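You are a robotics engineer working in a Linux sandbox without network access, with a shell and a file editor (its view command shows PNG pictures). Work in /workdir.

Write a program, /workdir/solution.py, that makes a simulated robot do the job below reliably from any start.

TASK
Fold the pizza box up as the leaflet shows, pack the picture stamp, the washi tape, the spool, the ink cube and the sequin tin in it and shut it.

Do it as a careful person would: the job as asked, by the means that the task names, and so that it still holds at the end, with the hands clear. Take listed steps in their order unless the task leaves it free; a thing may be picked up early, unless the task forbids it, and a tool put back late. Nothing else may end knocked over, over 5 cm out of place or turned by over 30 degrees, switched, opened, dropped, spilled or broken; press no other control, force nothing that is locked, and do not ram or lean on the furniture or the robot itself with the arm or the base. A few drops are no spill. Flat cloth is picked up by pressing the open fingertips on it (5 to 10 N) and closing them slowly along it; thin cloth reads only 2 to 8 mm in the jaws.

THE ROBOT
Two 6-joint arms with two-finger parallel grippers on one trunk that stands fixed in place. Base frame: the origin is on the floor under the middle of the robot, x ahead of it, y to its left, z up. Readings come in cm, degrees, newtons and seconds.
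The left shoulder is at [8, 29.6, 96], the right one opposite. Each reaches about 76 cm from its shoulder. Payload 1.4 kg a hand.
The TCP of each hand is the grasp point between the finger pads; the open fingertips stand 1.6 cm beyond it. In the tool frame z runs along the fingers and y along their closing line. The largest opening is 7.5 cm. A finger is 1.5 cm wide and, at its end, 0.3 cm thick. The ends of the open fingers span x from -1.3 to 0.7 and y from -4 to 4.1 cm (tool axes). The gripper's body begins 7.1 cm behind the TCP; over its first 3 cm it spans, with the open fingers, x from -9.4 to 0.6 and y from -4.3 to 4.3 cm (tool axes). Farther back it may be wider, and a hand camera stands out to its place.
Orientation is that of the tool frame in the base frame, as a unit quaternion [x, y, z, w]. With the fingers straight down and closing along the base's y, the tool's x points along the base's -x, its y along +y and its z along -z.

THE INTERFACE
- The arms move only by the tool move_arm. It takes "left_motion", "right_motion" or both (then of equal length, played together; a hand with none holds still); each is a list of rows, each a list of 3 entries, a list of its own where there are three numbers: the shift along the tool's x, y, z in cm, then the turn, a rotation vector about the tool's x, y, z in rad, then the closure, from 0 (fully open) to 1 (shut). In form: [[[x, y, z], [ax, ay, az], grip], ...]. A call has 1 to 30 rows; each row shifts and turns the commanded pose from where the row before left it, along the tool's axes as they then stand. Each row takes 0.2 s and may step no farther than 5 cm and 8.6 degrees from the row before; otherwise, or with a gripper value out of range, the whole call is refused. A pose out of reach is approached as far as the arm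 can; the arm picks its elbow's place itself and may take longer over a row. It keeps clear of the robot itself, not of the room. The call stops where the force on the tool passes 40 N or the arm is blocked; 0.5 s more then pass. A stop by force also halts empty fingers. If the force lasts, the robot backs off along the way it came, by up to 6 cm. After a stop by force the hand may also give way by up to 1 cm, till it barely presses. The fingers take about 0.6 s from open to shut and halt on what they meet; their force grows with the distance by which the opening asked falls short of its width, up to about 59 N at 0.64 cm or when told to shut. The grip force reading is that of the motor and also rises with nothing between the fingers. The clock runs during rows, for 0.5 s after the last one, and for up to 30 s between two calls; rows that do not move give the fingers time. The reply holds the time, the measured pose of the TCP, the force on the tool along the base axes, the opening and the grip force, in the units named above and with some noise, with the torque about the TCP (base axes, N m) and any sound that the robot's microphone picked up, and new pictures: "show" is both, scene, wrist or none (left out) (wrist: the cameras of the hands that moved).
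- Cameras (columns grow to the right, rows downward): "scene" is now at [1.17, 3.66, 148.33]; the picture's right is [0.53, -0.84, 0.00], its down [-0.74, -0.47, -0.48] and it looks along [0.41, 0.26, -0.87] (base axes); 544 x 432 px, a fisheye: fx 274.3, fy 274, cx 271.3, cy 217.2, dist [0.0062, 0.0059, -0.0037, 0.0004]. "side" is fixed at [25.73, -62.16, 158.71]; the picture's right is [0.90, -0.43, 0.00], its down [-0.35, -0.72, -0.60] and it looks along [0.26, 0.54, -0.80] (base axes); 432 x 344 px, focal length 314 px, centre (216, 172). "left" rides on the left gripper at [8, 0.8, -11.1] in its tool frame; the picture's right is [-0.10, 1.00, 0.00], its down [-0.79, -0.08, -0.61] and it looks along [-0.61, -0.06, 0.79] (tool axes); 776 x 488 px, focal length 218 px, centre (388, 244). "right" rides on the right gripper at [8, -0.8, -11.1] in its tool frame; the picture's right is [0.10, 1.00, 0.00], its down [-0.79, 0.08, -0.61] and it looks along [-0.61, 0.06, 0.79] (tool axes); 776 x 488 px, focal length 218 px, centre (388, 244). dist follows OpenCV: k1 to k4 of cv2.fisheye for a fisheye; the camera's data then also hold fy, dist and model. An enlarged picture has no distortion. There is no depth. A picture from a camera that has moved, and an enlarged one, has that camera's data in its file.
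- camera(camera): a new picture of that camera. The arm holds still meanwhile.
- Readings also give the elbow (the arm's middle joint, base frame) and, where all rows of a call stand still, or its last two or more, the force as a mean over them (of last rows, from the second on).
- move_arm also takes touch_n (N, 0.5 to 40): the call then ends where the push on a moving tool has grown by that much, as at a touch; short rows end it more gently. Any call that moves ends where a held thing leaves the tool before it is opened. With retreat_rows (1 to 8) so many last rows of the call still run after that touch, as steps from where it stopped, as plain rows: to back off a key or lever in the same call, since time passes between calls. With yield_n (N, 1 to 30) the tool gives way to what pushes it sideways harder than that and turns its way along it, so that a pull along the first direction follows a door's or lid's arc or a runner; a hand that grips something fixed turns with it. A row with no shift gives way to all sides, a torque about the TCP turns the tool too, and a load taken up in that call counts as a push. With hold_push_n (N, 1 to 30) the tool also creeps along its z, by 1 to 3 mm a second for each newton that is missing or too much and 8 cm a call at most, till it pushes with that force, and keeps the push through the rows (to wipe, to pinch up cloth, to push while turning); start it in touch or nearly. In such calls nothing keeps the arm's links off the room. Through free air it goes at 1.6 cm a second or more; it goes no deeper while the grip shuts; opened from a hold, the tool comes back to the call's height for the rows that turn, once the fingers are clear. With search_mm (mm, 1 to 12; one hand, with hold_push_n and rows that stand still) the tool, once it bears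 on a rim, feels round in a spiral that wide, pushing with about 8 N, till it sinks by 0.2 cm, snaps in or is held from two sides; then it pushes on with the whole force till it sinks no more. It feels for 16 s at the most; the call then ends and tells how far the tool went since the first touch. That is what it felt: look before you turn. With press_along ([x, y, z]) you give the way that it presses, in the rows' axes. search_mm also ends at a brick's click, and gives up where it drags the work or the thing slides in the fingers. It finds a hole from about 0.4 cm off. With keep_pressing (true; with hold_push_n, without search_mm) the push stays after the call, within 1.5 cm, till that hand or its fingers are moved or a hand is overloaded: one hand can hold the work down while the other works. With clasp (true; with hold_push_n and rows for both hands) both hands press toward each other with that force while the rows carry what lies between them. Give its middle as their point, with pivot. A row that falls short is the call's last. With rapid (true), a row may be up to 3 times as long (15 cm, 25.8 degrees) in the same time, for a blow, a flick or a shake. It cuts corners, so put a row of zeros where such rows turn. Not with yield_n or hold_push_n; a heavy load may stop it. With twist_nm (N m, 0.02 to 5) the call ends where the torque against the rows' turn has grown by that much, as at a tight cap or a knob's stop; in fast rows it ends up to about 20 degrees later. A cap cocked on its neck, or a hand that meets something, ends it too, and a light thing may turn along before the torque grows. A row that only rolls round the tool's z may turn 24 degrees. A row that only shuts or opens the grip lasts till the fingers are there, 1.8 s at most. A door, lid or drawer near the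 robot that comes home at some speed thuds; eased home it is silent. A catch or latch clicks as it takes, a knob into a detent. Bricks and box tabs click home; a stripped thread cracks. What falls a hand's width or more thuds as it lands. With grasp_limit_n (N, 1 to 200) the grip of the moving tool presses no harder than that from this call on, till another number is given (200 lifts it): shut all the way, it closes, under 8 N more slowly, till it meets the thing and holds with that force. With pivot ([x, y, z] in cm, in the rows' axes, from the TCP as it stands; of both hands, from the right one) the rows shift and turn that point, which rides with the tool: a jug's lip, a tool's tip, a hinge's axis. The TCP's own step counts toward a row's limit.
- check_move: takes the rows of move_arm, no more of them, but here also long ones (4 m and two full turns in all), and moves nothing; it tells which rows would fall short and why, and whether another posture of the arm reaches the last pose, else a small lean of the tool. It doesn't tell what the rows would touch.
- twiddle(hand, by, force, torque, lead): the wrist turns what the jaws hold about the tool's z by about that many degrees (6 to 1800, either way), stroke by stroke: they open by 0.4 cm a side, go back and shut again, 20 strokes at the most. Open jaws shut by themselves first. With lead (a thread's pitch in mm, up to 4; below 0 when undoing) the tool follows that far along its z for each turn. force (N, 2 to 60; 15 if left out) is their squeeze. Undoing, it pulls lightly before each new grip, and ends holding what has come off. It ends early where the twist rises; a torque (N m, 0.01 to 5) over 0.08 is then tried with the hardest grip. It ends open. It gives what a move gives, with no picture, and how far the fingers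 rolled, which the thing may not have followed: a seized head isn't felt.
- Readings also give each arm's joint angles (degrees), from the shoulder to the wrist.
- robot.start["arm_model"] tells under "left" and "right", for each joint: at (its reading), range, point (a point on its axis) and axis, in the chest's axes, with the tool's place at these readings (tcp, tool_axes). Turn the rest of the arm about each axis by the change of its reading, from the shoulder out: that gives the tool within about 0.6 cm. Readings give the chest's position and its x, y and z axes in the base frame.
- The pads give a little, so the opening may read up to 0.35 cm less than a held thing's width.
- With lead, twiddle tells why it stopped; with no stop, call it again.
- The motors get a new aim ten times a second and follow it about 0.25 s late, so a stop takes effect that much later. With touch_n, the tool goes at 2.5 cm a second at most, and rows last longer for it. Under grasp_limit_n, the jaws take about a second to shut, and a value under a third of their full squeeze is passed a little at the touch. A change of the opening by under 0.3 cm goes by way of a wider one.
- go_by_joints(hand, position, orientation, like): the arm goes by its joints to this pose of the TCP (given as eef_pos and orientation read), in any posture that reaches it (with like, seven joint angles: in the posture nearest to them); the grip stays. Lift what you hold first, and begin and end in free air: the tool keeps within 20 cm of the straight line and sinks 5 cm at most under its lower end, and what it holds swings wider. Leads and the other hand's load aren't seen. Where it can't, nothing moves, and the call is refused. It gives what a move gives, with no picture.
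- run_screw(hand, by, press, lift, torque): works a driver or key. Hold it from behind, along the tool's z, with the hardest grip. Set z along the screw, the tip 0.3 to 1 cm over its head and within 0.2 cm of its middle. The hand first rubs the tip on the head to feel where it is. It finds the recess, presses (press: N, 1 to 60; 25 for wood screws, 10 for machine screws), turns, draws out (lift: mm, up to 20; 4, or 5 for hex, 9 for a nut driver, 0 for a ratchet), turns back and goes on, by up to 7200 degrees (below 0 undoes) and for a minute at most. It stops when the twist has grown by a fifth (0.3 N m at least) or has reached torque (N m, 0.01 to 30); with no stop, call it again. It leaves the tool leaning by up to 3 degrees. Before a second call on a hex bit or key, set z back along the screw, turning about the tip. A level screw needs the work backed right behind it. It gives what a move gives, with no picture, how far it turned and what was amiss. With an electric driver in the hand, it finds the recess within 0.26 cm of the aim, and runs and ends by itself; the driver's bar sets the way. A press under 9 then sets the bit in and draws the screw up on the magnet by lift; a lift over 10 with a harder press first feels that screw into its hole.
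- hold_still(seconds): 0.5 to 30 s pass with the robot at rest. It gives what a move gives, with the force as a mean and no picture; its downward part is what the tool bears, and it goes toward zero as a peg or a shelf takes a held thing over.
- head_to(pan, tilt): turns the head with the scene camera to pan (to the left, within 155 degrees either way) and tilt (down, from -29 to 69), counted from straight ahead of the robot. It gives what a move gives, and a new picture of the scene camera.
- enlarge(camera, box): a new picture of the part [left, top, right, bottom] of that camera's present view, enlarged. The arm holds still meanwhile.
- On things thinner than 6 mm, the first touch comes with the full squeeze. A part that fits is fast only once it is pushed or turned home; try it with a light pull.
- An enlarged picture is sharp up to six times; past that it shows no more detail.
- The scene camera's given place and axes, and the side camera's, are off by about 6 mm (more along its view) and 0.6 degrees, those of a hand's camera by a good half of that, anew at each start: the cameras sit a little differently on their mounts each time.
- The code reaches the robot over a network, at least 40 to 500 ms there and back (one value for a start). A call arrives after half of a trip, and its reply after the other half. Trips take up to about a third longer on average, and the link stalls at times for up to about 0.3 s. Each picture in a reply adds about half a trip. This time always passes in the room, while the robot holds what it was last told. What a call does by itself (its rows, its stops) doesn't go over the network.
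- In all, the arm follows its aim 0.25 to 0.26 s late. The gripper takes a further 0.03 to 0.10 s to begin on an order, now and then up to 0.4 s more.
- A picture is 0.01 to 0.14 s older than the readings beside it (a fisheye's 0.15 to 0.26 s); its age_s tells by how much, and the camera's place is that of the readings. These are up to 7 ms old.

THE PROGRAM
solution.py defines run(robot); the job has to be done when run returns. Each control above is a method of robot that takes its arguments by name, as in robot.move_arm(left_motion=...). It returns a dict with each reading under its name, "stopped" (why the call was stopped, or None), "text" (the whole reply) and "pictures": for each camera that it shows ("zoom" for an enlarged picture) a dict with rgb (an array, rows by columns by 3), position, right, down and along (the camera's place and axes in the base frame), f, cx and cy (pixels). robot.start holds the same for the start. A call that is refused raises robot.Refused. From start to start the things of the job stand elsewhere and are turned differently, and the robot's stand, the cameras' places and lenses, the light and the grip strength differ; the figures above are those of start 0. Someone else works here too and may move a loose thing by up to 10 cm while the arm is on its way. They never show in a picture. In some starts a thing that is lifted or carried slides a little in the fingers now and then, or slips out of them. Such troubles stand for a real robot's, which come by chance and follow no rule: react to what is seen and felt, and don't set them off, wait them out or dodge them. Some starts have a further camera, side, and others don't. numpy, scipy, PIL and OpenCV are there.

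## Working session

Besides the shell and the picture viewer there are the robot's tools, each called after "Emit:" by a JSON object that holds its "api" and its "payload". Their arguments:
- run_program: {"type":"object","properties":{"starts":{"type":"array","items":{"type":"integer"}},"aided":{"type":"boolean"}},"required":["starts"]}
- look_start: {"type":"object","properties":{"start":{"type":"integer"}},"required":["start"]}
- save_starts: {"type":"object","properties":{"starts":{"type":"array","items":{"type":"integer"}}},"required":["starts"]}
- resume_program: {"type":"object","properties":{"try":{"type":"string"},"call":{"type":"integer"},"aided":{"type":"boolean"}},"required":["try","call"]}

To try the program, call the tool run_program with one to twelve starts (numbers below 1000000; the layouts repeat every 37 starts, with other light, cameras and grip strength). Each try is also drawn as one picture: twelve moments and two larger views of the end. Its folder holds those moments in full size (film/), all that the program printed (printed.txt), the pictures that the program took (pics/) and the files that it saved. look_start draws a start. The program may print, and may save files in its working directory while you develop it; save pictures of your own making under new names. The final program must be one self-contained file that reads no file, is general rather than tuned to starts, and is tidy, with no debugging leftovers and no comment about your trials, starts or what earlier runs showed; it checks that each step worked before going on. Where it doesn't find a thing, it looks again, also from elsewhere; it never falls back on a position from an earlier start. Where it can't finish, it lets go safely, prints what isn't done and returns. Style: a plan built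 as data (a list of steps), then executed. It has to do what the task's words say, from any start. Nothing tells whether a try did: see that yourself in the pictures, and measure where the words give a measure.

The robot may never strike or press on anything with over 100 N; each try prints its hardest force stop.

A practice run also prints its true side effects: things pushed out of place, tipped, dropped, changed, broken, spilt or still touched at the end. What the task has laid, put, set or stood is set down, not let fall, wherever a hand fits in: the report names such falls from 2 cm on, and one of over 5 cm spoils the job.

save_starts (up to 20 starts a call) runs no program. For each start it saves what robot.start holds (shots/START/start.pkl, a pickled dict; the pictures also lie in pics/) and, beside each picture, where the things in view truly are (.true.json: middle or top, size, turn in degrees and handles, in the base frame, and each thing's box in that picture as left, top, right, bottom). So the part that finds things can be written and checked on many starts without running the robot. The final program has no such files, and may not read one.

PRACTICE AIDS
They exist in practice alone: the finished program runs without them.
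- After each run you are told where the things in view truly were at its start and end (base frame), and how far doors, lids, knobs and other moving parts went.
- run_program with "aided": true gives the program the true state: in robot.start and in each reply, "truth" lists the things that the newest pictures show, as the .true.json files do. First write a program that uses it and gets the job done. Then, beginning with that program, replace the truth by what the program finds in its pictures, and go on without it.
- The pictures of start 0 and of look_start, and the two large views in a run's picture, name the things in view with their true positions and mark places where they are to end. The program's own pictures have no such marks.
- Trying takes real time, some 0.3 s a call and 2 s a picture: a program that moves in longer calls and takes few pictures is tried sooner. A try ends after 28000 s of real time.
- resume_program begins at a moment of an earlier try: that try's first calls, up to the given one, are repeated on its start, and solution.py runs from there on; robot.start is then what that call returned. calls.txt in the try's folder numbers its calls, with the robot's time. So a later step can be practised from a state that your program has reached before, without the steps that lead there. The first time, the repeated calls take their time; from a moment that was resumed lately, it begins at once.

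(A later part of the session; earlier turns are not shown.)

```bash
cd /workdir && cat src/a_geom.py src/b_model.py src/d_arm.py
```

```text
import re
from collections import namedtuple
from itertools import product

import cv2
import numpy as np
from scipy.spatial.transform import Rotation

# Geometry. Lengths are in cm, angles in degrees.

X, Y, Z = np.eye(3)
DOWN = np.diag([-1.0, 1.0, -1.0])
TABLE = 74.0
CARD = 0.28
BOARD = np.array([15.0, 27.0])
BOARD_TOP = TABLE + 0.8


def vec(*numbers):
    return np.array(numbers, float)


def sin(angle):
    return np.sin(np.radians(angle))


def cos(angle):
    return np.cos(np.radians(angle))


def wrap(angle):
    return (angle + 180) % 360 - 180


def heading(v):
    return float(np.degrees(np.arctan2(v[1], v[0])))


def toward(angle):
    return vec(cos(angle), sin(angle), 0)


def unit(v):
    return v / (np.linalg.norm(v, axis=-1, keepdims=True) + 1e-12)


def spin(turn):
    """Rotation matrix of a rotation vector given in degrees."""
    return cv2.Rodrigues(np.radians(np.asarray(turn, float)))[0]


def unspin(matrix):
    return np.degrees(Rotation.from_matrix(matrix).as_rotvec())


def project(pic, points):
    d = np.asarray(points, float) - pic["position"]
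    x, y, z = d @ pic["right"], d @ pic["down"], d @ pic["along"]
    if pic.get("model") == "fisheye":
        r = np.hypot(x, y) + 1e-9
        t = np.arctan2(r, z)
        s = t * (1 + sum(k * t ** (2 * i + 2) for i, k in enumerate(pic["dist"]))) / r
        return np.stack([pic["cx"] + pic["f"] * x * s, pic["cy"] + pic["fy"] * y * s], -1)
    z = np.maximum(z, 1e-3)
    return np.stack([pic["cx"] + pic["f"] * x / z, pic["cy"] + pic["f"] * y / z], -1)


def ray(pic, u, v):
    return unit(pic["along"] + (pic["right"] * (u - pic["cx"]) + pic["down"] * (v - pic["cy"])) / pic["f"])


def sample(image, uv):
    uv = np.clip(uv, -1e4, 1e4).astype(np.float32)
    return cv2.remap(image, uv[..., 0], uv[..., 1], cv2.INTER_LINEAR)


def shifted(pic, about, error):
    """The picture with its camera shifted by error[:3] and turned about a point by error[3:]."""
    turn = spin(error[3:])
    out = dict(pic, position=about + error[:3] + turn @ (pic["position"] - about))
    out.update({axis: turn @ pic[axis] for axis in ("right", "down", "along")})
    return out


# The box. In its own frame the origin is under the middle of the floor and y points to the lid.


def mirrored(half):
    return half + [(-x, y) for x, y in reversed(half)]


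def cut_blank():
    """Each panel as name: (parent, a point of its crease, direction away from it, outline)."""
    panels = {
        "floor": (None, (0, 0), (0, 1), mirrored([(8.15, -8.65), (8.15, 8.67)])),
        "front": ("floor", (0, -8.65), (0, -1), mirrored([(8.22, -13.78), (8.22, -8.65)])),
        "top": ("front", (0, -13.78), (0, -1), mirrored([(7.85, -14.44), (7.85, -13.78)])),
        "inner": ("top", (0, -14.44), (0, -1), mirrored([(7.55, -19.35), (7.85, -14.44)])),
        "back": ("floor", (0, 8.67), (0, 1), mirrored([(8.17, 8.67), (8.17, 13.78)])),
        "lid": ("back", (0, 13.78), (0, 1), mirrored([(7.69, 13.78), (7.69, 30.07)])),
        "flap": ("lid", (0, 30.07), (0, 1), mirrored([(7.15, 30.07), (6.0, 34.25)])),
    }
    right = {
        "side": ("floor", (8.15, 0), (1, 0), [(8.15, -8.31), (13.28, -8.31), (13.28, 8.31), (8.15, 8.31)]),
        "front ear": ("side", (10.8, -8.31), (0, -1),
                      [(8.55, -14.25), (12.12, -14.25), (13.08, -12.4), (13.08, -8.31), (8.55, -8.31)]),
        "back ear": ("side", (10.8, 8.31), (0, 1),
                     [(8.55, 8.31), (13.08, 8.31), (13.08, 12.25), (12.12, 14.15), (8.55, 14.15)]),
        "wing": ("lid", (7.69, 23.4), (1, 0),
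                 [(7.69, 14.45), (8.5, 14.65), (9.5, 15.35), (10.6, 16.6), (11.97, 19.1), (11.97, 27.75),
                  (7.69, 29.3)]),
    }
    for prefix, s in (("right ", 1), ("left ", -1)):
        for name, (parent, at, out, outline) in right.items():
            panels[prefix + name] = (prefix + parent if parent in right else parent, (s * at[0], at[1]),
                                     (s * out[0], out[1]), [(s * x, y) for x, y in outline[::s]])
    return {name: (parent, vec(*at, CARD / 2), vec(*out, 0), np.array(outline))
            for name, (parent, at, out, outline) in panels.items()}


PANELS = cut_blank()
TAB = 0.3
NAMES = list(PANELS)
CREASES = NAMES[1:]
MIDDLES = np.array([(*outline.mean(0), CARD / 2) for *_, outline in PANELS.values()])


def hanging_on(creases):
    """The numbers of the panels that move with any of these creases."""
    found = []
    for name in NAMES:
        if name in creases or PANELS[name][0] in found:
            found.append(name)
    return [NAMES.index(name) for name in found]


def inside(outline, xy, margin=0.0):
    along = unit(np.roll(outline, -1, 0) - outline)
    outward = np.c_[along[:, 1], -along[:, 0]]
    return (xy @ outward.T - (outline * outward).sum(1) < margin).all(-1)


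def edge_marks():
    """Points along all edges: place, outward direction, panel, and the panel beyond it or -1."""
    marks = []
    for i, name in enumerate(NAMES):
        outline = PANELS[name][3]
        edges = list(zip(outline, np.roll(outline, -1, 0)))
        if name == "floor":
            for x in (-6.35, 2.7):
                slot = np.array([(x, -8.28), (x, -7.78), (x + 3.65, -7.78), (x + 3.65, -8.28)])
                edges += list(zip(slot, np.roll(slot, -1, 0)))
        for a, b in edges:
            count = max(1, int(np.linalg.norm(b - a) / 0.6))
            out = unit(vec(b[1] - a[1], a[0] - b[0]))
            for t in (np.arange(count) + 0.5) / count:
                p = a + t * (b - a)
                if name == "inner" and out[1] < -0.9 and 2.9 < abs(p[0]) < 6.2:
                    p += TAB * out
                beyond = [j for j, n in enumerate(NAMES) if j != i and inside(PANELS[n][3], p + 0.1 * out)]
                marks.append((vec(*p, CARD / 2), vec(*out, 0), i, beyond[0] if beyond else -1))
    return [np.array(column) for column in zip(*marks)]


MARK_AT, MARK_OUT, MARK_PANEL, MARK_BEYOND = edge_marks()


class Box(dict):
    """The box's place (x, y, yaw) and the angle of each crease."""

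    def but(self, changes):
        return Box({**self, **changes})

    def frames(self):
        """For each panel, the turn and shift that take its points from the flat blank to the room."""
        frames = {"floor": (spin(Z * self["yaw"]), vec(self["x"], self["y"], TABLE))}
        for name in CREASES:
            parent, at, out, _ = PANELS[name]
            turn, shift = frames[parent]
            fold = spin(vec(out[1], -out[0], 0) * self[name])
            frames[name] = (turn @ fold, shift + turn @ (at - fold @ at))
        return frames

    def point(self, x, y, z=0.0, panel="floor"):
        turn, shift = self.frames()[panel]
        return turn @ vec(x, y, z) + shift

    def way(self, x, y, z=0.0, panel="floor"):
        return self.frames()[panel][0] @ vec(x, y, z)

    def local(self, point):
        turn, shift = self.frames()["floor"]
        return (point - shift) @ turn

    def carry(self, flat, panels):
        turns, shifts = (np.array(column)[panels] for column in zip(*self.frames().values()))
        return np.einsum("nij,nj->ni", turns, flat) + shifts

    def crossings(self, eye, points, margin=0.0):
        """How far beyond each point the ray from the eye meets each panel; nan where it misses."""
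        rays = points - eye
        found = []
        for name, (turn, shift) in self.frames().items():
            e, d = (eye - shift) @ turn, rays @ turn
            t = (CARD / 2 - e[2]) / (d[:, 2] + 1e-12)
            hit = inside(PANELS[name][3], e[:2] + t[:, None] * d[:, :2], margin) & (t > 0)
            found.append(np.where(hit, (t - 1) * np.linalg.norm(rays, axis=1), np.nan))
        return np.array(found).T


def flat_box(x, y, yaw):
    return Box(x=x, y=y, yaw=yaw, **{name: 0.0 for name in CREASES})


# The arms. A pose is that of the point midway between the fingertips.

TIP = vec(0, 0, 1.6)
CAMERA = vec(8.5, 0, -13)
WIDEST = 7.5
JOINTS = [0, 1, 3, 4, 5, 6]
STIFFNESS = vec(250, 280, 300, 20, 17, 12)  # N m per radian


class Trouble(Exception):
    """A step could not be done."""


class Blocked(Trouble):
    """An arm could not get to its place."""


class Stopped(Exception):
    """A move was stopped, and the attempt has to be broken off."""


def hand_turn(yaw, lean=0.0, lean_to=0.0):
    """Fingers down and the hand's back facing yaw, then leant so that the tips lead toward lean_to."""
    return spin(np.cross(toward(lean_to), Z) * lean) @ spin(Z * yaw) @ DOWN


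class Arm:
    """One arm: its kinematics, its last command, and how far it truly lies from its readings."""

    def __init__(self, name, start):
        model = start["arm_model"][name]
        self.name = name
        self.zero, self.range, self.axes = (np.array(model[k])[JOINTS] for k in ("at", "range", "axis"))
        self.pivots = np.array(model["point"])[JOINTS] + start["chest position"]
        self.zero_turn = Rotation.from_matrix(np.array(model["tool_axes"]).T).as_matrix()
        self.zero_tip = np.array(model["tcp"]) + start["chest position"] + self.zero_turn @ TIP
        wrist = self.pivots[5] + self.axes[5] * ((self.pivots[4] - self.pivots[5]) @ self.axes[5])
        self.wrist = (wrist - self.zero_tip) @ self.zero_turn
        self.links = np.diff(np.vstack([self.pivots[:4], wrist]) @ (toward(self.bearing(wrist)) + 1j * Z))
        self.zero_posture = self.posture(self.zero_tip, self.zero_turn)
        self.signs = np.sign(wrap(self.posture(*self.forward(self.zero + 1)[:2]) - self.zero_posture))
        self.error, self.errors, self.mount = np.zeros(6), [], None
        self.read(start)
        self.command = (self.tip, self.turn, self.width)

    def read(self, reply):
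        self.turn = Rotation.from_quat(reply[self.name + "_orientation"]).as_matrix()
        self.tip = reply[self.name + "_eef_pos"] + self.turn @ TIP
        self.width = reply[self.name + "_width"]
        self.squeeze = reply[self.name + "_grasp_force"]
        self.force = np.array(reply[self.name + "_contact_force"])
        self.joints = np.array(reply[self.name + "_joint angles"])[JOINTS]

    def true(self, tip, turn):
        return tip + self.error[:3], spin(self.error[3:]) @ turn

    def as_read(self, tip, turn):
        return tip - self.error[:3], spin(-self.error[3:]) @ turn

    def bearing(self, point):
        return heading(point - self.pivots[0])

    def forward(self, joints):
        turn, shift, pivots, axes = np.eye(3), np.zeros(3), [], []
        for pivot, axis, change in zip(self.pivots, self.axes, joints - self.zero):
            pivots.append(turn @ pivot + shift)
            axes.append(turn @ axis)
            step = spin(axes[-1] * change)
            turn, shift = step @ turn, step @ (shift - pivots[-1]) + pivots[-1]
        return turn @ self.zero_tip + shift, turn @ self.zero_turn, np.array(pivots), np.array(axes)

    def posture(self, tip, turn):
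        """The six angles that the links make at given poses; nan where these are out of reach."""
        wrist = tip + turn @ self.wrist - self.pivots[0]
        out = unit(wrist * (1, 1, 0))
        across, fingers = np.cross(Z, out), turn[..., 2]
        hand = np.angle((fingers * out).sum(-1) + 1j * fingers[..., 2])
        shoulder, upper, fore, last = self.links
        span = (wrist * out).sum(-1) + 1j * wrist[..., 2] - shoulder - abs(last) * np.exp(1j * hand)
        bend = (abs(span) ** 2 - abs(upper) ** 2 - abs(fore) ** 2) / (2 * abs(upper * fore))
        elbow = -np.arccos(np.where(abs(bend) < 1, bend, np.nan))
        rise = np.angle(span / (abs(upper) + abs(fore) * np.exp(1j * np.nan_to_num(elbow))))
        axle = np.cross(fingers, across)
        roll = np.arctan2((axle * turn[..., 1]).sum(-1), (axle * turn[..., 0]).sum(-1))
        return np.degrees(np.stack([np.arctan2(out[..., 1], out[..., 0]), rise, elbow, hand - rise - elbow,
                                    np.arcsin((fingers * across).sum(-1).clip(-1, 1)), roll], -1))

    def solve(self, tip, turn):
        """Joint angles for poses, and their least distance from a limit (below 0: out of reach)."""
        middle = self.range.mean(1)
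        joints = middle + wrap(self.zero + self.signs * (self.posture(tip, turn) - self.zero_posture) - middle)
        margin = (self.range[:, 1] - middle - abs(joints - middle) - (0, 0, 27, 0, 0, 0)).min(-1)
        from_trunk = np.minimum((tip + turn @ self.wrist)[..., 0] - 23, (tip + turn @ CAMERA)[..., 0] - 19)
        return joints, np.nan_to_num(np.minimum(margin, 8 * from_trunk), nan=-60.0)

    def forearm(self, tip, turn):
        """Three points along the forearm at given poses."""
        bearing, rise, elbow = np.exp(1j * np.radians(np.moveaxis(self.posture(tip, turn), -1, 0)[:3, ..., None]))
        shoulder, upper, fore, _ = self.links
        side = shoulder + rise * (abs(upper) + abs(fore) * elbow * vec(0.33, 0.66, 1))
        return self.pivots[0] + np.stack([side.real * bearing.real, side.real * bearing.imag, side.imag], -1)

    def raised(self, pose, height):
        """The pose lifted to at least this height, leant outward as far as the wrist needs for that."""
        tip = pose[0] + Z * max(0, height - pose[0][2])
        turns = [spin(np.cross(toward(self.bearing(tip)), Z) * lean) @ pose[1] for lean in range(0, 50, 7)]
        return tip, next((turn for turn in turns if self.solve(*self.as_read(tip, turn))[1] > 1), pose[1]), pose[2]

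    def pointing(self, point, aside=0.0):
        """A pose from which the hand's camera has a clear view of a point on the table."""
        bearing = self.bearing(point)
        turns = [hand_turn(bearing + aside, lean, bearing) for lean in range(0, 61, 10)]
        poses = [(point - distance * turn[:, 2] + 4 * Z, turn, WIDEST) for distance in range(8, 45, 6) for turn in turns]
        return max(poses, key=lambda pose: min(4, self.solve(*pose[:2])[1]))

    def pressing(self, pose, force, point=None):
        """The pose to command so that the soft arm rests at the given one, pushing at a point."""
        tip, turn, width = pose
        joints, margin = self.solve(tip, turn)
        _, _, pivots, axes = self.forward(joints if margin > -20 else self.joints)
        give = np.cross(axes, (tip if point is None else point) - pivots) @ force / 100 / STIFFNESS
        return tip + give @ np.cross(axes, tip - pivots), spin(np.degrees(give @ axes)) @ turn, width

    def view(self, pic):
        return dict(pic, position=pic["position"] + self.turn @ self.mount)


def find_mount(arm, pics):
    """How far the hand's camera sits from its given place, from where the open fingertips stay dark in all pictures."""
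    pic = pics[-1]
    grey = np.max([cv2.GaussianBlur(one["rgb"].max(2), (0, 0), 1.2) for one in pics], 0)
    scale = pic["f"] / 14.6
    corners = [arm.tip + arm.turn @ vec(0.55, y, -0.05) for y in (-3.92, 3.92)]
    rays = []
    for corner in corners:
        u, v = project(pic, corner)
        left, top = max(0, int(u - 1.2 * scale)), max(0, int(v - 1.2 * scale))
        patch = grey[top:int(v + 1.6 * scale), left:int(u + 1.2 * scale)]
        dark = patch < (np.percentile(patch, 3) + np.percentile(patch, 65)) / 2
        _, labels, stats, _ = cv2.connectedComponentsWithStats(
            cv2.morphologyEx(dark.astype(np.uint8), cv2.MORPH_OPEN, np.ones((5, 5))))
        if len(stats) < 2:
            return None
        rows, columns = np.nonzero(labels == 1 + stats[1:, 4].argmax())
        rays.append(ray(pic, left + columns[rows < rows.min() + 0.08 * scale].mean(), top + rows.min() - 1))
    depths = np.linalg.lstsq(np.c_[-rays[0], rays[1]], corners[1] - corners[0], rcond=None)[0]
    eyes = [corner - depth * r for corner, depth, r in zip(corners, depths, rays)]
    mount = arm.turn.T @ (np.mean(eyes, 0) - pic["position"])
    return mount if np.linalg.norm(eyes[0] - eyes[1]) < 0.2 and np.linalg.norm(mount) < 1.5 else None


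class Body:
    """The robot's moves, in true poses."""

    def __init__(self, robot):
        self.robot = robot
        self.left, self.right = self.arms = [Arm(name, robot.start) for name in ("left", "right")]
        self.reply = robot.start
        self.clicks = self.stops = 0

    def note(self, reply):
        self.reply = reply
        self.clicks += str(reply.get("heard")).count("click")
        for arm in self.arms:
            arm.read(reply)

    def move_both(self, paths, pace=3.0, swing=8.0, **options):
        """Moves arms through their lists of (tip, turn, opening), pace cm and swing degrees to a row."""
        rows, passed = {arm: [] for arm in paths}, {arm: [] for arm in paths}
        for poses in zip(*paths.values()):
            goals = {arm: (*arm.as_read(tip, turn), width) for arm, (tip, turn, width) in zip(paths, poses)}
            legs = {arm: (goal[0] - arm.command[0], unspin(arm.command[1].T @ goal[1])) for arm, goal in goals.items()}
            count = int(max(max(np.linalg.norm(s) / pace, np.linalg.norm(t) / swing) for s, t in legs.values())) + 1
            for arm, (shift, turning) in legs.items():
                tip, turn, width = arm.command
                step = spin(turning / count)
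                for opening in np.linspace(width, goals[arm][2], count + 1)[1:]:
                    rows[arm].append([(turn.T @ shift / count + TIP - step @ TIP).tolist(),
                                      np.radians(turning / count).tolist(),
                                      float(np.clip(1 - opening / WIDEST, 0, 1))])
                    tip, turn = tip + shift / count, turn @ step
                    passed[arm].append((*arm.true(tip, turn), opening))
                arm.command = goals[arm]
        for first in range(0, max(map(len, rows.values())), 30):
            self.note(self.robot.move_arm(
                **{arm.name + "_motion": rows[arm][first:first + 30] for arm in rows}, **options))
            if self.reply["stopped"] or "out of reach" in self.reply["text"]:
                for arm in rows:
                    arm.command = (arm.tip, arm.turn, arm.command[2])
                slipped = re.search(r"row (\d+).*held thing", self.reply["stopped"] or "")
                if slipped:
                    rest = {arm: poses[min(first + int(slipped[1]), len(poses) - 1):] for arm, poses in passed.items()}
                    for arm in rows:
                        arm.command = (arm.tip, arm.turn, rest[arm][0][2])
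                    return self.move_both(rest, **options)
                self.stops += 1
                return False
        return True

    def move(self, arm, *poses, **options):
        return self.move_both({arm: poses}, **options)

    def wait(self, seconds):
        self.note(self.robot.hold_still(seconds=seconds))

    def hold_down(self, arm, force):
        """Has an arm press straight down from where it is, and go on so until it is moved."""
        tip, turn, width = arm.command
        self.move(arm, *[(*arm.true(tip, turn), width)] * 10, hold_push_n=force, press_along=(-turn[2]).tolist(),
                  keep_pressing=True)
        arm.command = (arm.tip, arm.turn, width)

    def bear_down(self, arm, poses, force):
        """Presses at one pose after the other, until the push is felt."""
        for pose in poses:
            if not self.move(arm, arm.pressing(pose, force), pace=0.4) or arm.force[2] > -0.9 * force[2]:
                break

    def travel(self, arm, pose, height=TABLE + 9):
        """Goes up to a safe height, over by the joints' own way, and down to the pose."""
        here = (*arm.true(*arm.command[:2]), arm.command[2])
        rise, drop = arm.raised(here, height), arm.raised(pose, height)
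        (first, ok), (last, _) = (arm.solve(*arm.as_read(*end[:2])) for end in (rise, drop))
        first = first if ok > -5 else arm.joints
        way = []
        for share in np.linspace(0, 1, int(np.nan_to_num(np.abs(last - first).max()) / 24) + 2)[1:-1]:
            way.append(arm.raised((*arm.true(*arm.forward(first + share * (last - first))[:2]), pose[2]), height))
        arrived = self.move(arm, rise, *way, drop, pose, pace=4.5)
        if np.linalg.norm(arm.tip - arm.command[0]) > 0.6 or np.linalg.norm(unspin(arm.turn.T @ arm.command[1])) > 2:
            arm.command = (arm.tip, arm.turn, arm.command[2])
            arrived = self.move(arm, pose)
        return arrived
```

```bash
cd /workdir && cat src/f_fold.py
```

```text
# The tasks of folding.

PAUSE = 5  # rows in a second


def springs_back(angle):
    """Where a crease comes to rest after it was held at this angle."""
    return max(0.0, 0.6 * (angle - 10))


class Task:
    """Tells the ways to do it, makes one attempt, and tells whether it is done."""

    attempts = 4

    def prepare(self, job):
        """Finds what the task has to know besides the box."""

    def next_ways(self, box):
        """Ways of which one should be within reach too before this task is begun."""

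    def approach(self, job, arm, way, rest):
        job.steady(job.other(arm), rest)
        job.go(arm, job.in_room(way.poses[0]))
        job.look(arm)

    def check(self, job, arm, way):
        ways = self.ways(placed(job.box, (0, 0, 0)))
        job.go(arm, job.in_room(next((again for again in ways if again.key == way.key), way).poses[0]))
        job.look(arm)


class Fold(Task):
    """Bends a panel up until it rests at least at the given angle.

    The inner finger holds the card down beside the crease while the outer one lifts the panel's edge,
    a little more in each attempt, and at last lays it over so that it springs back upright.
    """

    attempts = 18
    PRESS = 23

    def __init__(self, name, depth, least, over, stations=(-4, -2, 0, 2, 4), held=9):
        self.name, self.depth, self.least, self.over, self.stations = name, depth, least, over, stations
        self.held, self.lifted_from, self.ease, self.extra = held, None, 0, 0

    def angle(self, box):
        return box[self.name]

    def done(self, job):
        return self.angle(job.box) >= self.least and self.name not in job.spans

    def check(self, job, arm, way):
        super().check(job, arm, way)
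        if self.name in job.spans:
            job.look(arm, views=(0, 45, -45))

    def edge(self, box):
        """How far out and up the panel's edge lies."""
        return self.depth * cos(self.angle(box)), self.depth * sin(self.angle(box))

    def hover(self, box, pinch):
        x, z = self.edge(box)
        return pinch.outer(x + 0.7, max(z + 2, 4))

    def ways(self, box):
        def poses(pinch):
            first = [pinch.outer(self.depth + 0.6, 0, -8)] if self.angle(box) < 12 else []
            middle = [pinch.inner(-2, 0), pinch.inner(-2, 0, 33, 6)] if self.angle(box) < 48 else []
            last = [] if self.over is None else [pinch.inner(-4.5, 0), pinch.inner(-5, 0, 24, 3)]
            return [self.hover(box, pinch), *first, *middle, *last]
        return pinch_ways(box, self.name, self.stations, poses, (self.name,))

    def attempt(self, job, arm, key):
        self.body, self.arm, self.pinch = job.body, arm, Pinch(job.box, self.name, *key)
        angle = self.angle(job.box)
        self.body.move(arm, self.hover(job.box, self.pinch))
        flat = angle < 5 or self.lifted_from is not None and angle < min(12, self.lifted_from + 2)
        self.lifted_from, self.extra = None if flat else angle, 0
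        try:
            inset, roll, reached = self.bite() if flat else self.lift(*self.edge(job.box))
            easing = np.linspace((roll, min(WIDEST, arm.width + 0.5), 11), (roll / 2, WIDEST, 5), 4)
            self.move(*(self.press(inset, *stage) for stage in easing), self.pinch.inner(-inset, 1))
            job.expect(self.outcome(max(angle, springs_back(reached))))
            self.ease = max(0, self.ease - 1)
        except Stopped:
            self.ease = min(6, self.ease + 3)
            self.body.move(arm, (*arm.true(arm.tip + Z, arm.turn), WIDEST))
            job.expect(self.outcome(angle + 5))

    def outcome(self, angle):
        return {self.name: angle}

    def move(self, *poses, **options):
        if not self.body.move(self.arm, *poses, **options):
            raise Stopped

    def press(self, inset, roll, width, force=PRESS, squeeze_to=None):
        """The pose that presses the inner finger on the card, inset from the crease."""
        tip, turn, _ = self.pinch.inner(-inset, 0, roll, width)
        force *= 1 + (self.extra - self.ease) / self.PRESS
        return self.arm.pressing((tip, turn, width if squeeze_to is None else squeeze_to), -Z * force,
                                 self.pinch.crease - self.pinch.out * inset)

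    def trim(self, force):
        """Corrects the push by what is felt."""
        self.extra = np.clip(self.extra + 0.65 * (force - self.ease - self.arm.force[2]), -9, 16)

    def roll(self, rolls, inset, force, tight):
        """Rolls the hand in stages about the inner fingertip, while the jaws squeeze."""
        for before, after in zip(rolls, rolls[1:]):
            self.trim(force)
            self.move(self.press(inset, before + 1, self.arm.width, force, tight),
                      self.press(inset, after, self.arm.width - 0.1, force, tight), swing=1.6)

    def bite(self):
        """Butts the outer finger against the edge of the flat panel, squeezes and rolls."""
        arm, pinch, move, depth = self.arm, self.pinch, self.move, self.depth

        def finger():
            return pinch.place(arm.true(arm.tip, arm.turn)[0])[0] + WIDEST / 2 * cos(8)

        aim, low = depth - 1.1, -CARD - 0.05
        move(pinch.outer(depth + 0.6, 1, -8))
        move(*(pinch.outer(depth + 0.6, low + z, -8) for z in (0.6, 0.35, 0.15, 0)), pinch.outer(aim, low, -8), pace=0.7)
        for _ in range(2):
            if finger() > depth - 0.15:
                aim -= finger() - depth + 0.5
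                move(pinch.outer(aim, low - 0.05, -8))
        inset, tight = WIDEST - 0.1 - finger(), depth - 0.5
        move(self.press(inset, -3, WIDEST, 27), swing=2)
        move(*[self.press(inset, -3, WIDEST, 27, tight)] * 4, grasp_limit_n=18)
        inset -= (WIDEST - arm.width) / 2
        self.roll((-3, 4, 10, 17, 24), inset, 26, tight)
        return inset, 24, 30

    def lift(self, x, z):
        """Takes the raised edge at (x, z) on the outer finger and rolls it up, or over once it will slide."""
        arm, pinch, move = self.arm, self.pinch, self.move
        inset = min(self.depth + 0.5, WIDEST - 0.55 - x)

        def steep(roll):
            return np.degrees(np.arcsin(min(1, (z + inset * sin(roll)) / self.depth)))

        down = [pinch.inner(-inset, 1), pinch.inner(-inset, 0.3), self.press(inset, 0, WIDEST, 12),
                self.press(inset, 0, WIDEST)]
        if steep(0) > 48:
            move(*down, self.press(inset, 12, WIDEST), swing=3, grasp_limit_n=14)
            self.trim(self.PRESS)
            return self.lay_over(inset, 20)
        move(*down, *[self.press(inset, 0, 6.8, squeeze_to=6.4)] * PAUSE, grasp_limit_n=12)
        pivot, tight = inset + arm.width - 6.3, x - 0.4
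        self.roll((0, 7, 15, 23, 30), pivot, self.PRESS, tight)
        move(*[self.press(pivot, 30, arm.width, self.PRESS, tight)] * 3 * PAUSE)
        return self.lay_over(inset, 22) if steep(30) > 53 else (pivot, 30, 30 + steep(12))

    def lay_over(self, inset, roll):
        """Closes the jaws so that the outer finger lays the panel over, and holds it there while the crease sets."""
        arm, move = self.arm, self.move
        opening = min(arm.command[2], 6.9)
        move(self.press(inset, roll, arm.width, squeeze_to=opening), swing=5)
        reached = min(self.over, 111 + np.degrees(np.arcsin(min(1, inset * cos(24) / self.depth))))
        radius, lead = min(2.6, 0.55 * inset), 0.8
        width = max(1.3, inset + radius * cos(reached) - 0.3)
        last = min(24, np.degrees(np.arctan2(radius * sin(reached), width)))
        count = int(max(0, opening - width) / 0.5) + 2
        closing = np.linspace((roll, opening), (24, min(width, opening)), count)[1:]
        for part in np.array_split(closing, min(3, count - 1)):
            self.trim(self.PRESS)
            move(*[self.press(inset + lead, r, w + 0.4, squeeze_to=w) for r, w in part], swing=3, grasp_limit_n=14)
        self.trim(self.PRESS)
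        move(*[self.press(inset + lead, last, width + 0.4, squeeze_to=min(width, opening))] * self.held * PAUSE, swing=3)
        if reached == self.over:
            self.held = min(20, 2 * self.held + 2)
        return inset, last, reached


ON_LID = [(x, y) for x in (-4, 0, 4) for y in (18, 27)]
ON_FRONT = [(x, -15.8) for x in (-4, 0, 4)]
ON_CORNERS = [(x, -18) for x in (-5.8, 5.8)]


class PressSide(Task):
    """Presses a raised side far over by its edge, so that it springs back to upright and no farther."""

    attempts = 4

    def __init__(self, name):
        self.name, self.force = name, 20

    def done(self, job):
        return job.box[self.name] >= 86

    @staticmethod
    def on_arc(pinch, angle, radius=4.2):
        return pinch.outer(radius * cos(angle) + CARD / 2, radius * sin(angle), pinch.roll, 3.5)

    def ways(self, box):
        def poses(pinch):
            return [pinch.outer(3, 8, pinch.roll), *(self.on_arc(pinch, angle) for angle in (55, 150, 175))]
        ways = pinch_ways(box, self.name, (-3, 0, 3), poses, (self.name,), rolls=(0, 18))
        swept = [{self.name: angle} for angle in range(60, 170, 20)]
        return steadied(ways, presses(box, ON_LID + ON_FRONT, changes=swept))

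    def attempt(self, job, arm, key):
        body, pinch, start = job.body, Pinch(job.box, self.name, *key), job.box[self.name] - 18
        beside = self.on_arc(pinch, start)
        body.move(arm, (beside[0] + 3 * Z, *beside[1:]), beside, grasp_limit_n=200)
        body.move(arm, *(self.on_arc(pinch, angle) for angle in np.linspace(start, 125, 7)), pace=0.8)
        body.bear_down(arm, [self.on_arc(pinch, angle) for angle in range(142, 166, 3)], -self.force * (Z + 0.35 * pinch.out))
        body.wait(10)
        body.move(arm, *(self.on_arc(pinch, angle) for angle in np.linspace(150, 72, 7)), pace=0.8)
        job.expect({self.name: 88, **{ear: job.box[ear] for ear in CREASES if PANELS[ear][0] == self.name}})
        self.force += 2


class TurnEar(Task):
    """Holds an ear from above and twists it in past the square, while the other hand steadies the box.

    An ear that is in already is held near its end, so that the finger leaves room to twist it farther.
    """

    attempts = 5

    def __init__(self, name, least, over):
        self.name, self.least, self.over = name, least, over
        self.side, self.at, self.out, _ = PANELS[name]

    def done(self, job):
        return job.box[self.name] > self.least

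    def sweep(self, box):
        return max(box[self.name], 6), self.over if box[self.name] > 66 else 138

    def grip(self, box, flip, angle, rise=0.0, width=0.0):
        turned = box.but({self.name: angle, self.side: 90})
        radius, z = (4.7, 3.0) if box[self.name] > 66 else (4.3 if flip else 2.6, 2.4)
        x, y = np.sign(self.at[0]) * (8.15 + z + rise), self.at[1] + self.out[1] * radius
        yaw = heading(turned.way(*self.out, self.name)) + 180 * flip
        return turned.point(x, y, CARD / 2, self.name), hand_turn(yaw), width

    def astride(self, box, flip, rise):
        """The open hand at the ear as it stands, turned for the start of the sweep."""
        return self.grip(box, flip, box[self.name], rise)[0], self.grip(box, flip, self.sweep(box)[0])[1], 4.4

    def ways(self, box):
        angles = np.linspace(*self.sweep(box), 5)
        ways = [Way(flip, [self.astride(box, flip, 5), *(self.grip(box, flip, angle) for angle in angles)], 2 * flip)
                for flip in (0, 1)]
        swept = [{self.name: angle} for angle in angles]
        return steadied(ways, presses(box, ON_LID + ON_FRONT, changes=swept) + presses(box, ON_CORNERS, 2, (34, 43), swept))

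    def attempt(self, job, arm, flip):
        box, move = job.box, job.body.move
        start, over = self.sweep(box)
        rest = springs_back(over)
        move(arm, self.astride(box, flip, 5), self.astride(box, flip, 0), self.grip(box, flip, start, 0, 4),
             self.grip(box, flip, start), grasp_limit_n=200)
        angles = [*np.arange(start, over, 8), *[over] * 4 * PAUSE, *np.linspace(over, rest, 9)]
        move(arm, *(self.grip(box, flip, angle) for angle in angles), swing=8.4)
        move(arm, *(self.grip(box, flip, rest, *how) for how in ((0, 0), (0, 2.5), (5, 2.5))))
        job.expect({self.name: rest})


FRONT_PARTS = ("front", "top", "inner")


class LiftEdge(Fold):
    """Bends the inner wall up a little, at the two creases of the wall's top."""

    def __init__(self):
        super().__init__("inner", 4.93, 6, None, (-2, 0, 2))

    def angle(self, box):
        return box["top"] + box["inner"]

    def outcome(self, angle):
        return {"top": angle / 4, "inner": angle / 4}


class RaiseFront(Task):
    """Lifts the edge of the inner wall, slips a finger under it and swings the whole front up against the ears."""

    name = "front wall"
    attempts = 15

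    def __init__(self):
        self.lift, self.lifts_due, self.lowest = LiftEdge(), 2, 0.1

    def done(self, job):
        return job.box["front"] > 38

    @staticmethod
    def on_arc(pinch, angle, radius):
        roll = np.interp(angle, (0, 30, 65, 92), (-40, -14, -8, pinch.roll))
        return pinch.outer(radius * cos(angle), radius * sin(angle) - CARD, roll, 3.5)

    def next_ways(self, box):
        def poses(pinch):
            x, z = pinch.place(box.point(0, -19.35, 0, "inner"))
            return [pinch.outer(x + 1, z + 4, -30),
                    *(self.on_arc(pinch, angle, radius) for angle, radius in ((0, 11.7), (65, 9.4), (95, 9.4)))]
        ways = pinch_ways(box, "front", (-4, 0, 4), poses, FRONT_PARTS, rolls=(-8, -28))
        return steadied(ways, presses(box, ON_LID))

    def ways(self, box):
        return self.lift.ways(box) if self.lifts_due else self.next_ways(box)

    def attempt(self, job, arm, key):
        if self.lifts_due:
            self.lift.attempt(job, arm, key)
        else:
            self.swing(job, arm, key)

    def check(self, job, arm, way):
        super().check(job, arm, way)
        self.lifts_due = (self.lifts_due - 1) % 3 if job.box.point(0, -19.35, 0, "inner")[2] < TABLE + 1.3 else 0

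    def swing(self, job, arm, key):
        box, move, pinch = job.box, job.body.move, Pinch(job.box, "front", *key)
        x, z = pinch.place(box.point(0, -19.35, 0, "inner"))
        low = max(self.lowest, z - 2.2)
        if not move(arm, *(pinch.outer(*at, -40, 3.5) for at in ((x + 1, z + 2), (x + 1, low), (x - 1.3, low))), pace=0.7):
            self.lowest += 0.25
            move(arm, pinch.outer(x + 1.5, z + 2, -35, 3.5))
            return job.expect({})
        first, radius = heading((x - 1.3, low + CARD)), np.hypot(x, z) - 1.4
        angles = [*np.linspace(first, 97, 24)[1:], *[97] * 6 * PAUSE, *np.linspace(97, 50, 8)]
        move(arm, *(self.on_arc(pinch, angle, radius) for angle in angles))
        move(arm, self.on_arc(pinch, 42, 11), self.on_arc(pinch, 52, 14))
        job.expect({"front": 45, "top": box["top"], "inner": box["inner"]})


class RollIn(Task):
    """Rolls the inner wall down over the ears, and presses its tabs into their slots without letting it go.

    For that the fingers pinch the double wall near one end, and the hand tips back till its body bears on the ridge.
    """

    name = "inner wall"
    attempts = 6
    TIPPED = -23

    def __init__(self):
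        self.stayed = 0

    def done(self, job):
        return job.body.clicks > 0 or self.stayed > 2

    @staticmethod
    def fold(box):
        return box["top"] + box["inner"]

    def ways(self, box):
        def poses(pinch):
            x, z = pinch.place(box.point(0, -17.8, 0, "inner"))
            return [pinch.middle(0, 13), pinch.inner(x + 1.3, z + 2, -20, 5), pinch.inner(-4, 6, -20, 5),
                    pinch.inner(-1, 1, 0, 1)]
        ways = pinch_ways(box, "front", (-5.6, 5.6), poses, NAMES, (0, 7, 14))
        return steadied([way for way in ways if way.key[0] * way.key[1] < 0], presses(box, ON_LID))

    def attempt(self, job, arm, key):
        box, body, pinch = job.box, job.body, Pinch(job.box, "front", *key)
        if self.fold(box) > 160:
            rolled = body.move(arm, pinch.middle(-0.4, 7, 0, 3), pinch.middle(-0.4, 0.3, 0, 3), pace=1)
        else:
            rolled = self.roll(body, arm, box, pinch)
        if rolled:
            body.move(arm, *[self.astride(box, key, key[2])] * PAUSE, grasp_limit_n=12)
            job.park(job.other(arm))
            self.draw_near(job, arm, key)
            self.seat(body, arm, job.box, key)
        else:
            body.move(arm, pinch.middle(0, 11, -20))
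        job.expect(LOCKED, 1.5, 4)
        if not body.clicks:
            job.expect({"front": 52, "top": 35, "inner": 70})

    def check(self, job, arm, way):
        super().check(job, arm, way)
        self.stayed += self.fold(job.box) > 165

    def roll(self, body, arm, box, pinch):
        """Leads the inner wall round with one finger, and clasps it against the front wall with the other."""
        def on_wall(front, fold, radius, gap=0.0):
            bent = box.but({"front": front, "top": 0.35 * fold, "inner": 0.65 * fold})
            return pinch.place(bent.point(0, -14.44 - radius, -gap, "inner"))

        def pushing(front, fold, radius=3.4, gap=0.0):
            x, z = on_wall(front, fold, radius, gap)
            return pinch.inner(x + 0.3, z, -20, 5.6)

        def raising(front, fold, gap=0.0):
            x, z = on_wall(front, fold, 3.4, gap)
            span = vec(*pinch.place(box.but({"front": front}).point(0, -12.8, -gap, "front"))) - (x, z)
            return pinch.inner(x, z, heading(span), np.linalg.norm(span))

        def clasping(fold):
            x, z = on_wall(88, fold, 3.6)
            roll = np.interp(fold, (125, 155), (-20, 0))
            return pinch.inner(x, z, roll, (np.interp(fold, (130, 155), (1.0, 0.4)) - x) / cos(roll))

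        front, fold = box["front"], self.fold(box)
        if fold < 60:
            body.move(arm, pushing(front, fold, 7, 1), pushing(front, fold, gap=1), pace=1.5, grasp_limit_n=200)
            body.move(arm, *(pushing(*stage) for stage in np.linspace((front, fold), (92, fold + 10), 6)), pace=0.6)
            stages = [pushing(np.interp(f, (45, 80), (92, 84)), f) for f in np.linspace(fold + 10, 132, 10)]
        else:
            body.move(arm, raising(front, fold, 2), raising(front, fold, 0.7), pace=1.5, grasp_limit_n=200)
            stages = [raising(*stage) for stage in (*np.linspace((front, fold - 5), (90, fold - 5), 6), (90, 125))]
        return (body.move(arm, *stages, pace=0.4)
                and body.move(arm, *map(clasping, (140, 150)), pinch.middle(-1.2, 0.3, 0, 3.0), pace=0.4)
                and all(body.move(arm, *[pinch.middle(CARD / 2 - width / 2, 0.25, 0, width)] * 3)
                        for width in (2.5, 2.0, 1.6, 1.2)))

    @staticmethod
    def astride(box, key, pitch, z=0.5, width=0.0):
        return Pinch(box, "front", *key[:2], pitch, 0).middle(-0.35, z, 0, width)

    def draw_near(self, job, arm, key):
        """Draws the box by the pinched wall to where the hand can tip back."""
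        origin, pitches = placed(job.box, (0, 0, 0)), np.linspace(key[2], -14, 7)
        poses = [self.astride(origin, key, pitch) for pitch in (*pitches[:-1], self.TIPPED - 1)]
        places = job.room.drawing(arm, job.box.but(LOCKED), poses)
        job.body.move(arm, *(self.astride(placed(job.box, place), key, pitch) for place, pitch in zip(places, pitches)),
                      pace=1, swing=3)
        job.box = placed(job.box, places[-1])

    def seat(self, body, arm, box, key):
        """Bears down on the ridge. The pinch has to be light, or it would hold the inner wall up."""
        def tipped(z, width=0.0):
            return self.astride(box, key, self.TIPPED, z, width)

        for squeeze in (7, 9, 6):
            body.move(arm, *[self.astride(box, key, -14, width=1.35)] * 3)
            body.move(arm, *[self.astride(box, key, -14)] * 2 * PAUSE, tipped(0.9), swing=3, grasp_limit_n=squeeze)
            for z in np.arange(0.4, -1.6, -0.3):
                if not body.move(arm, *[tipped(z)] * 2) or body.clicks or arm.force[2] > 32:
                    break
            if body.clicks:
                body.move(arm, *[tipped(z + 0.1, 2.2)] * PAUSE)
                break
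        loose = self.astride(box, key, -10, width=2.4)
        body.move(arm, *[loose] * 3, arm.raised(loose, TABLE + 8.5), pace=1.5, swing=4, grasp_limit_n=200)


LOCKED = {name: 90.0 for name in ("front", "top", "inner", "left side", "right side", "left front ear",
                                  "right front ear")}
```

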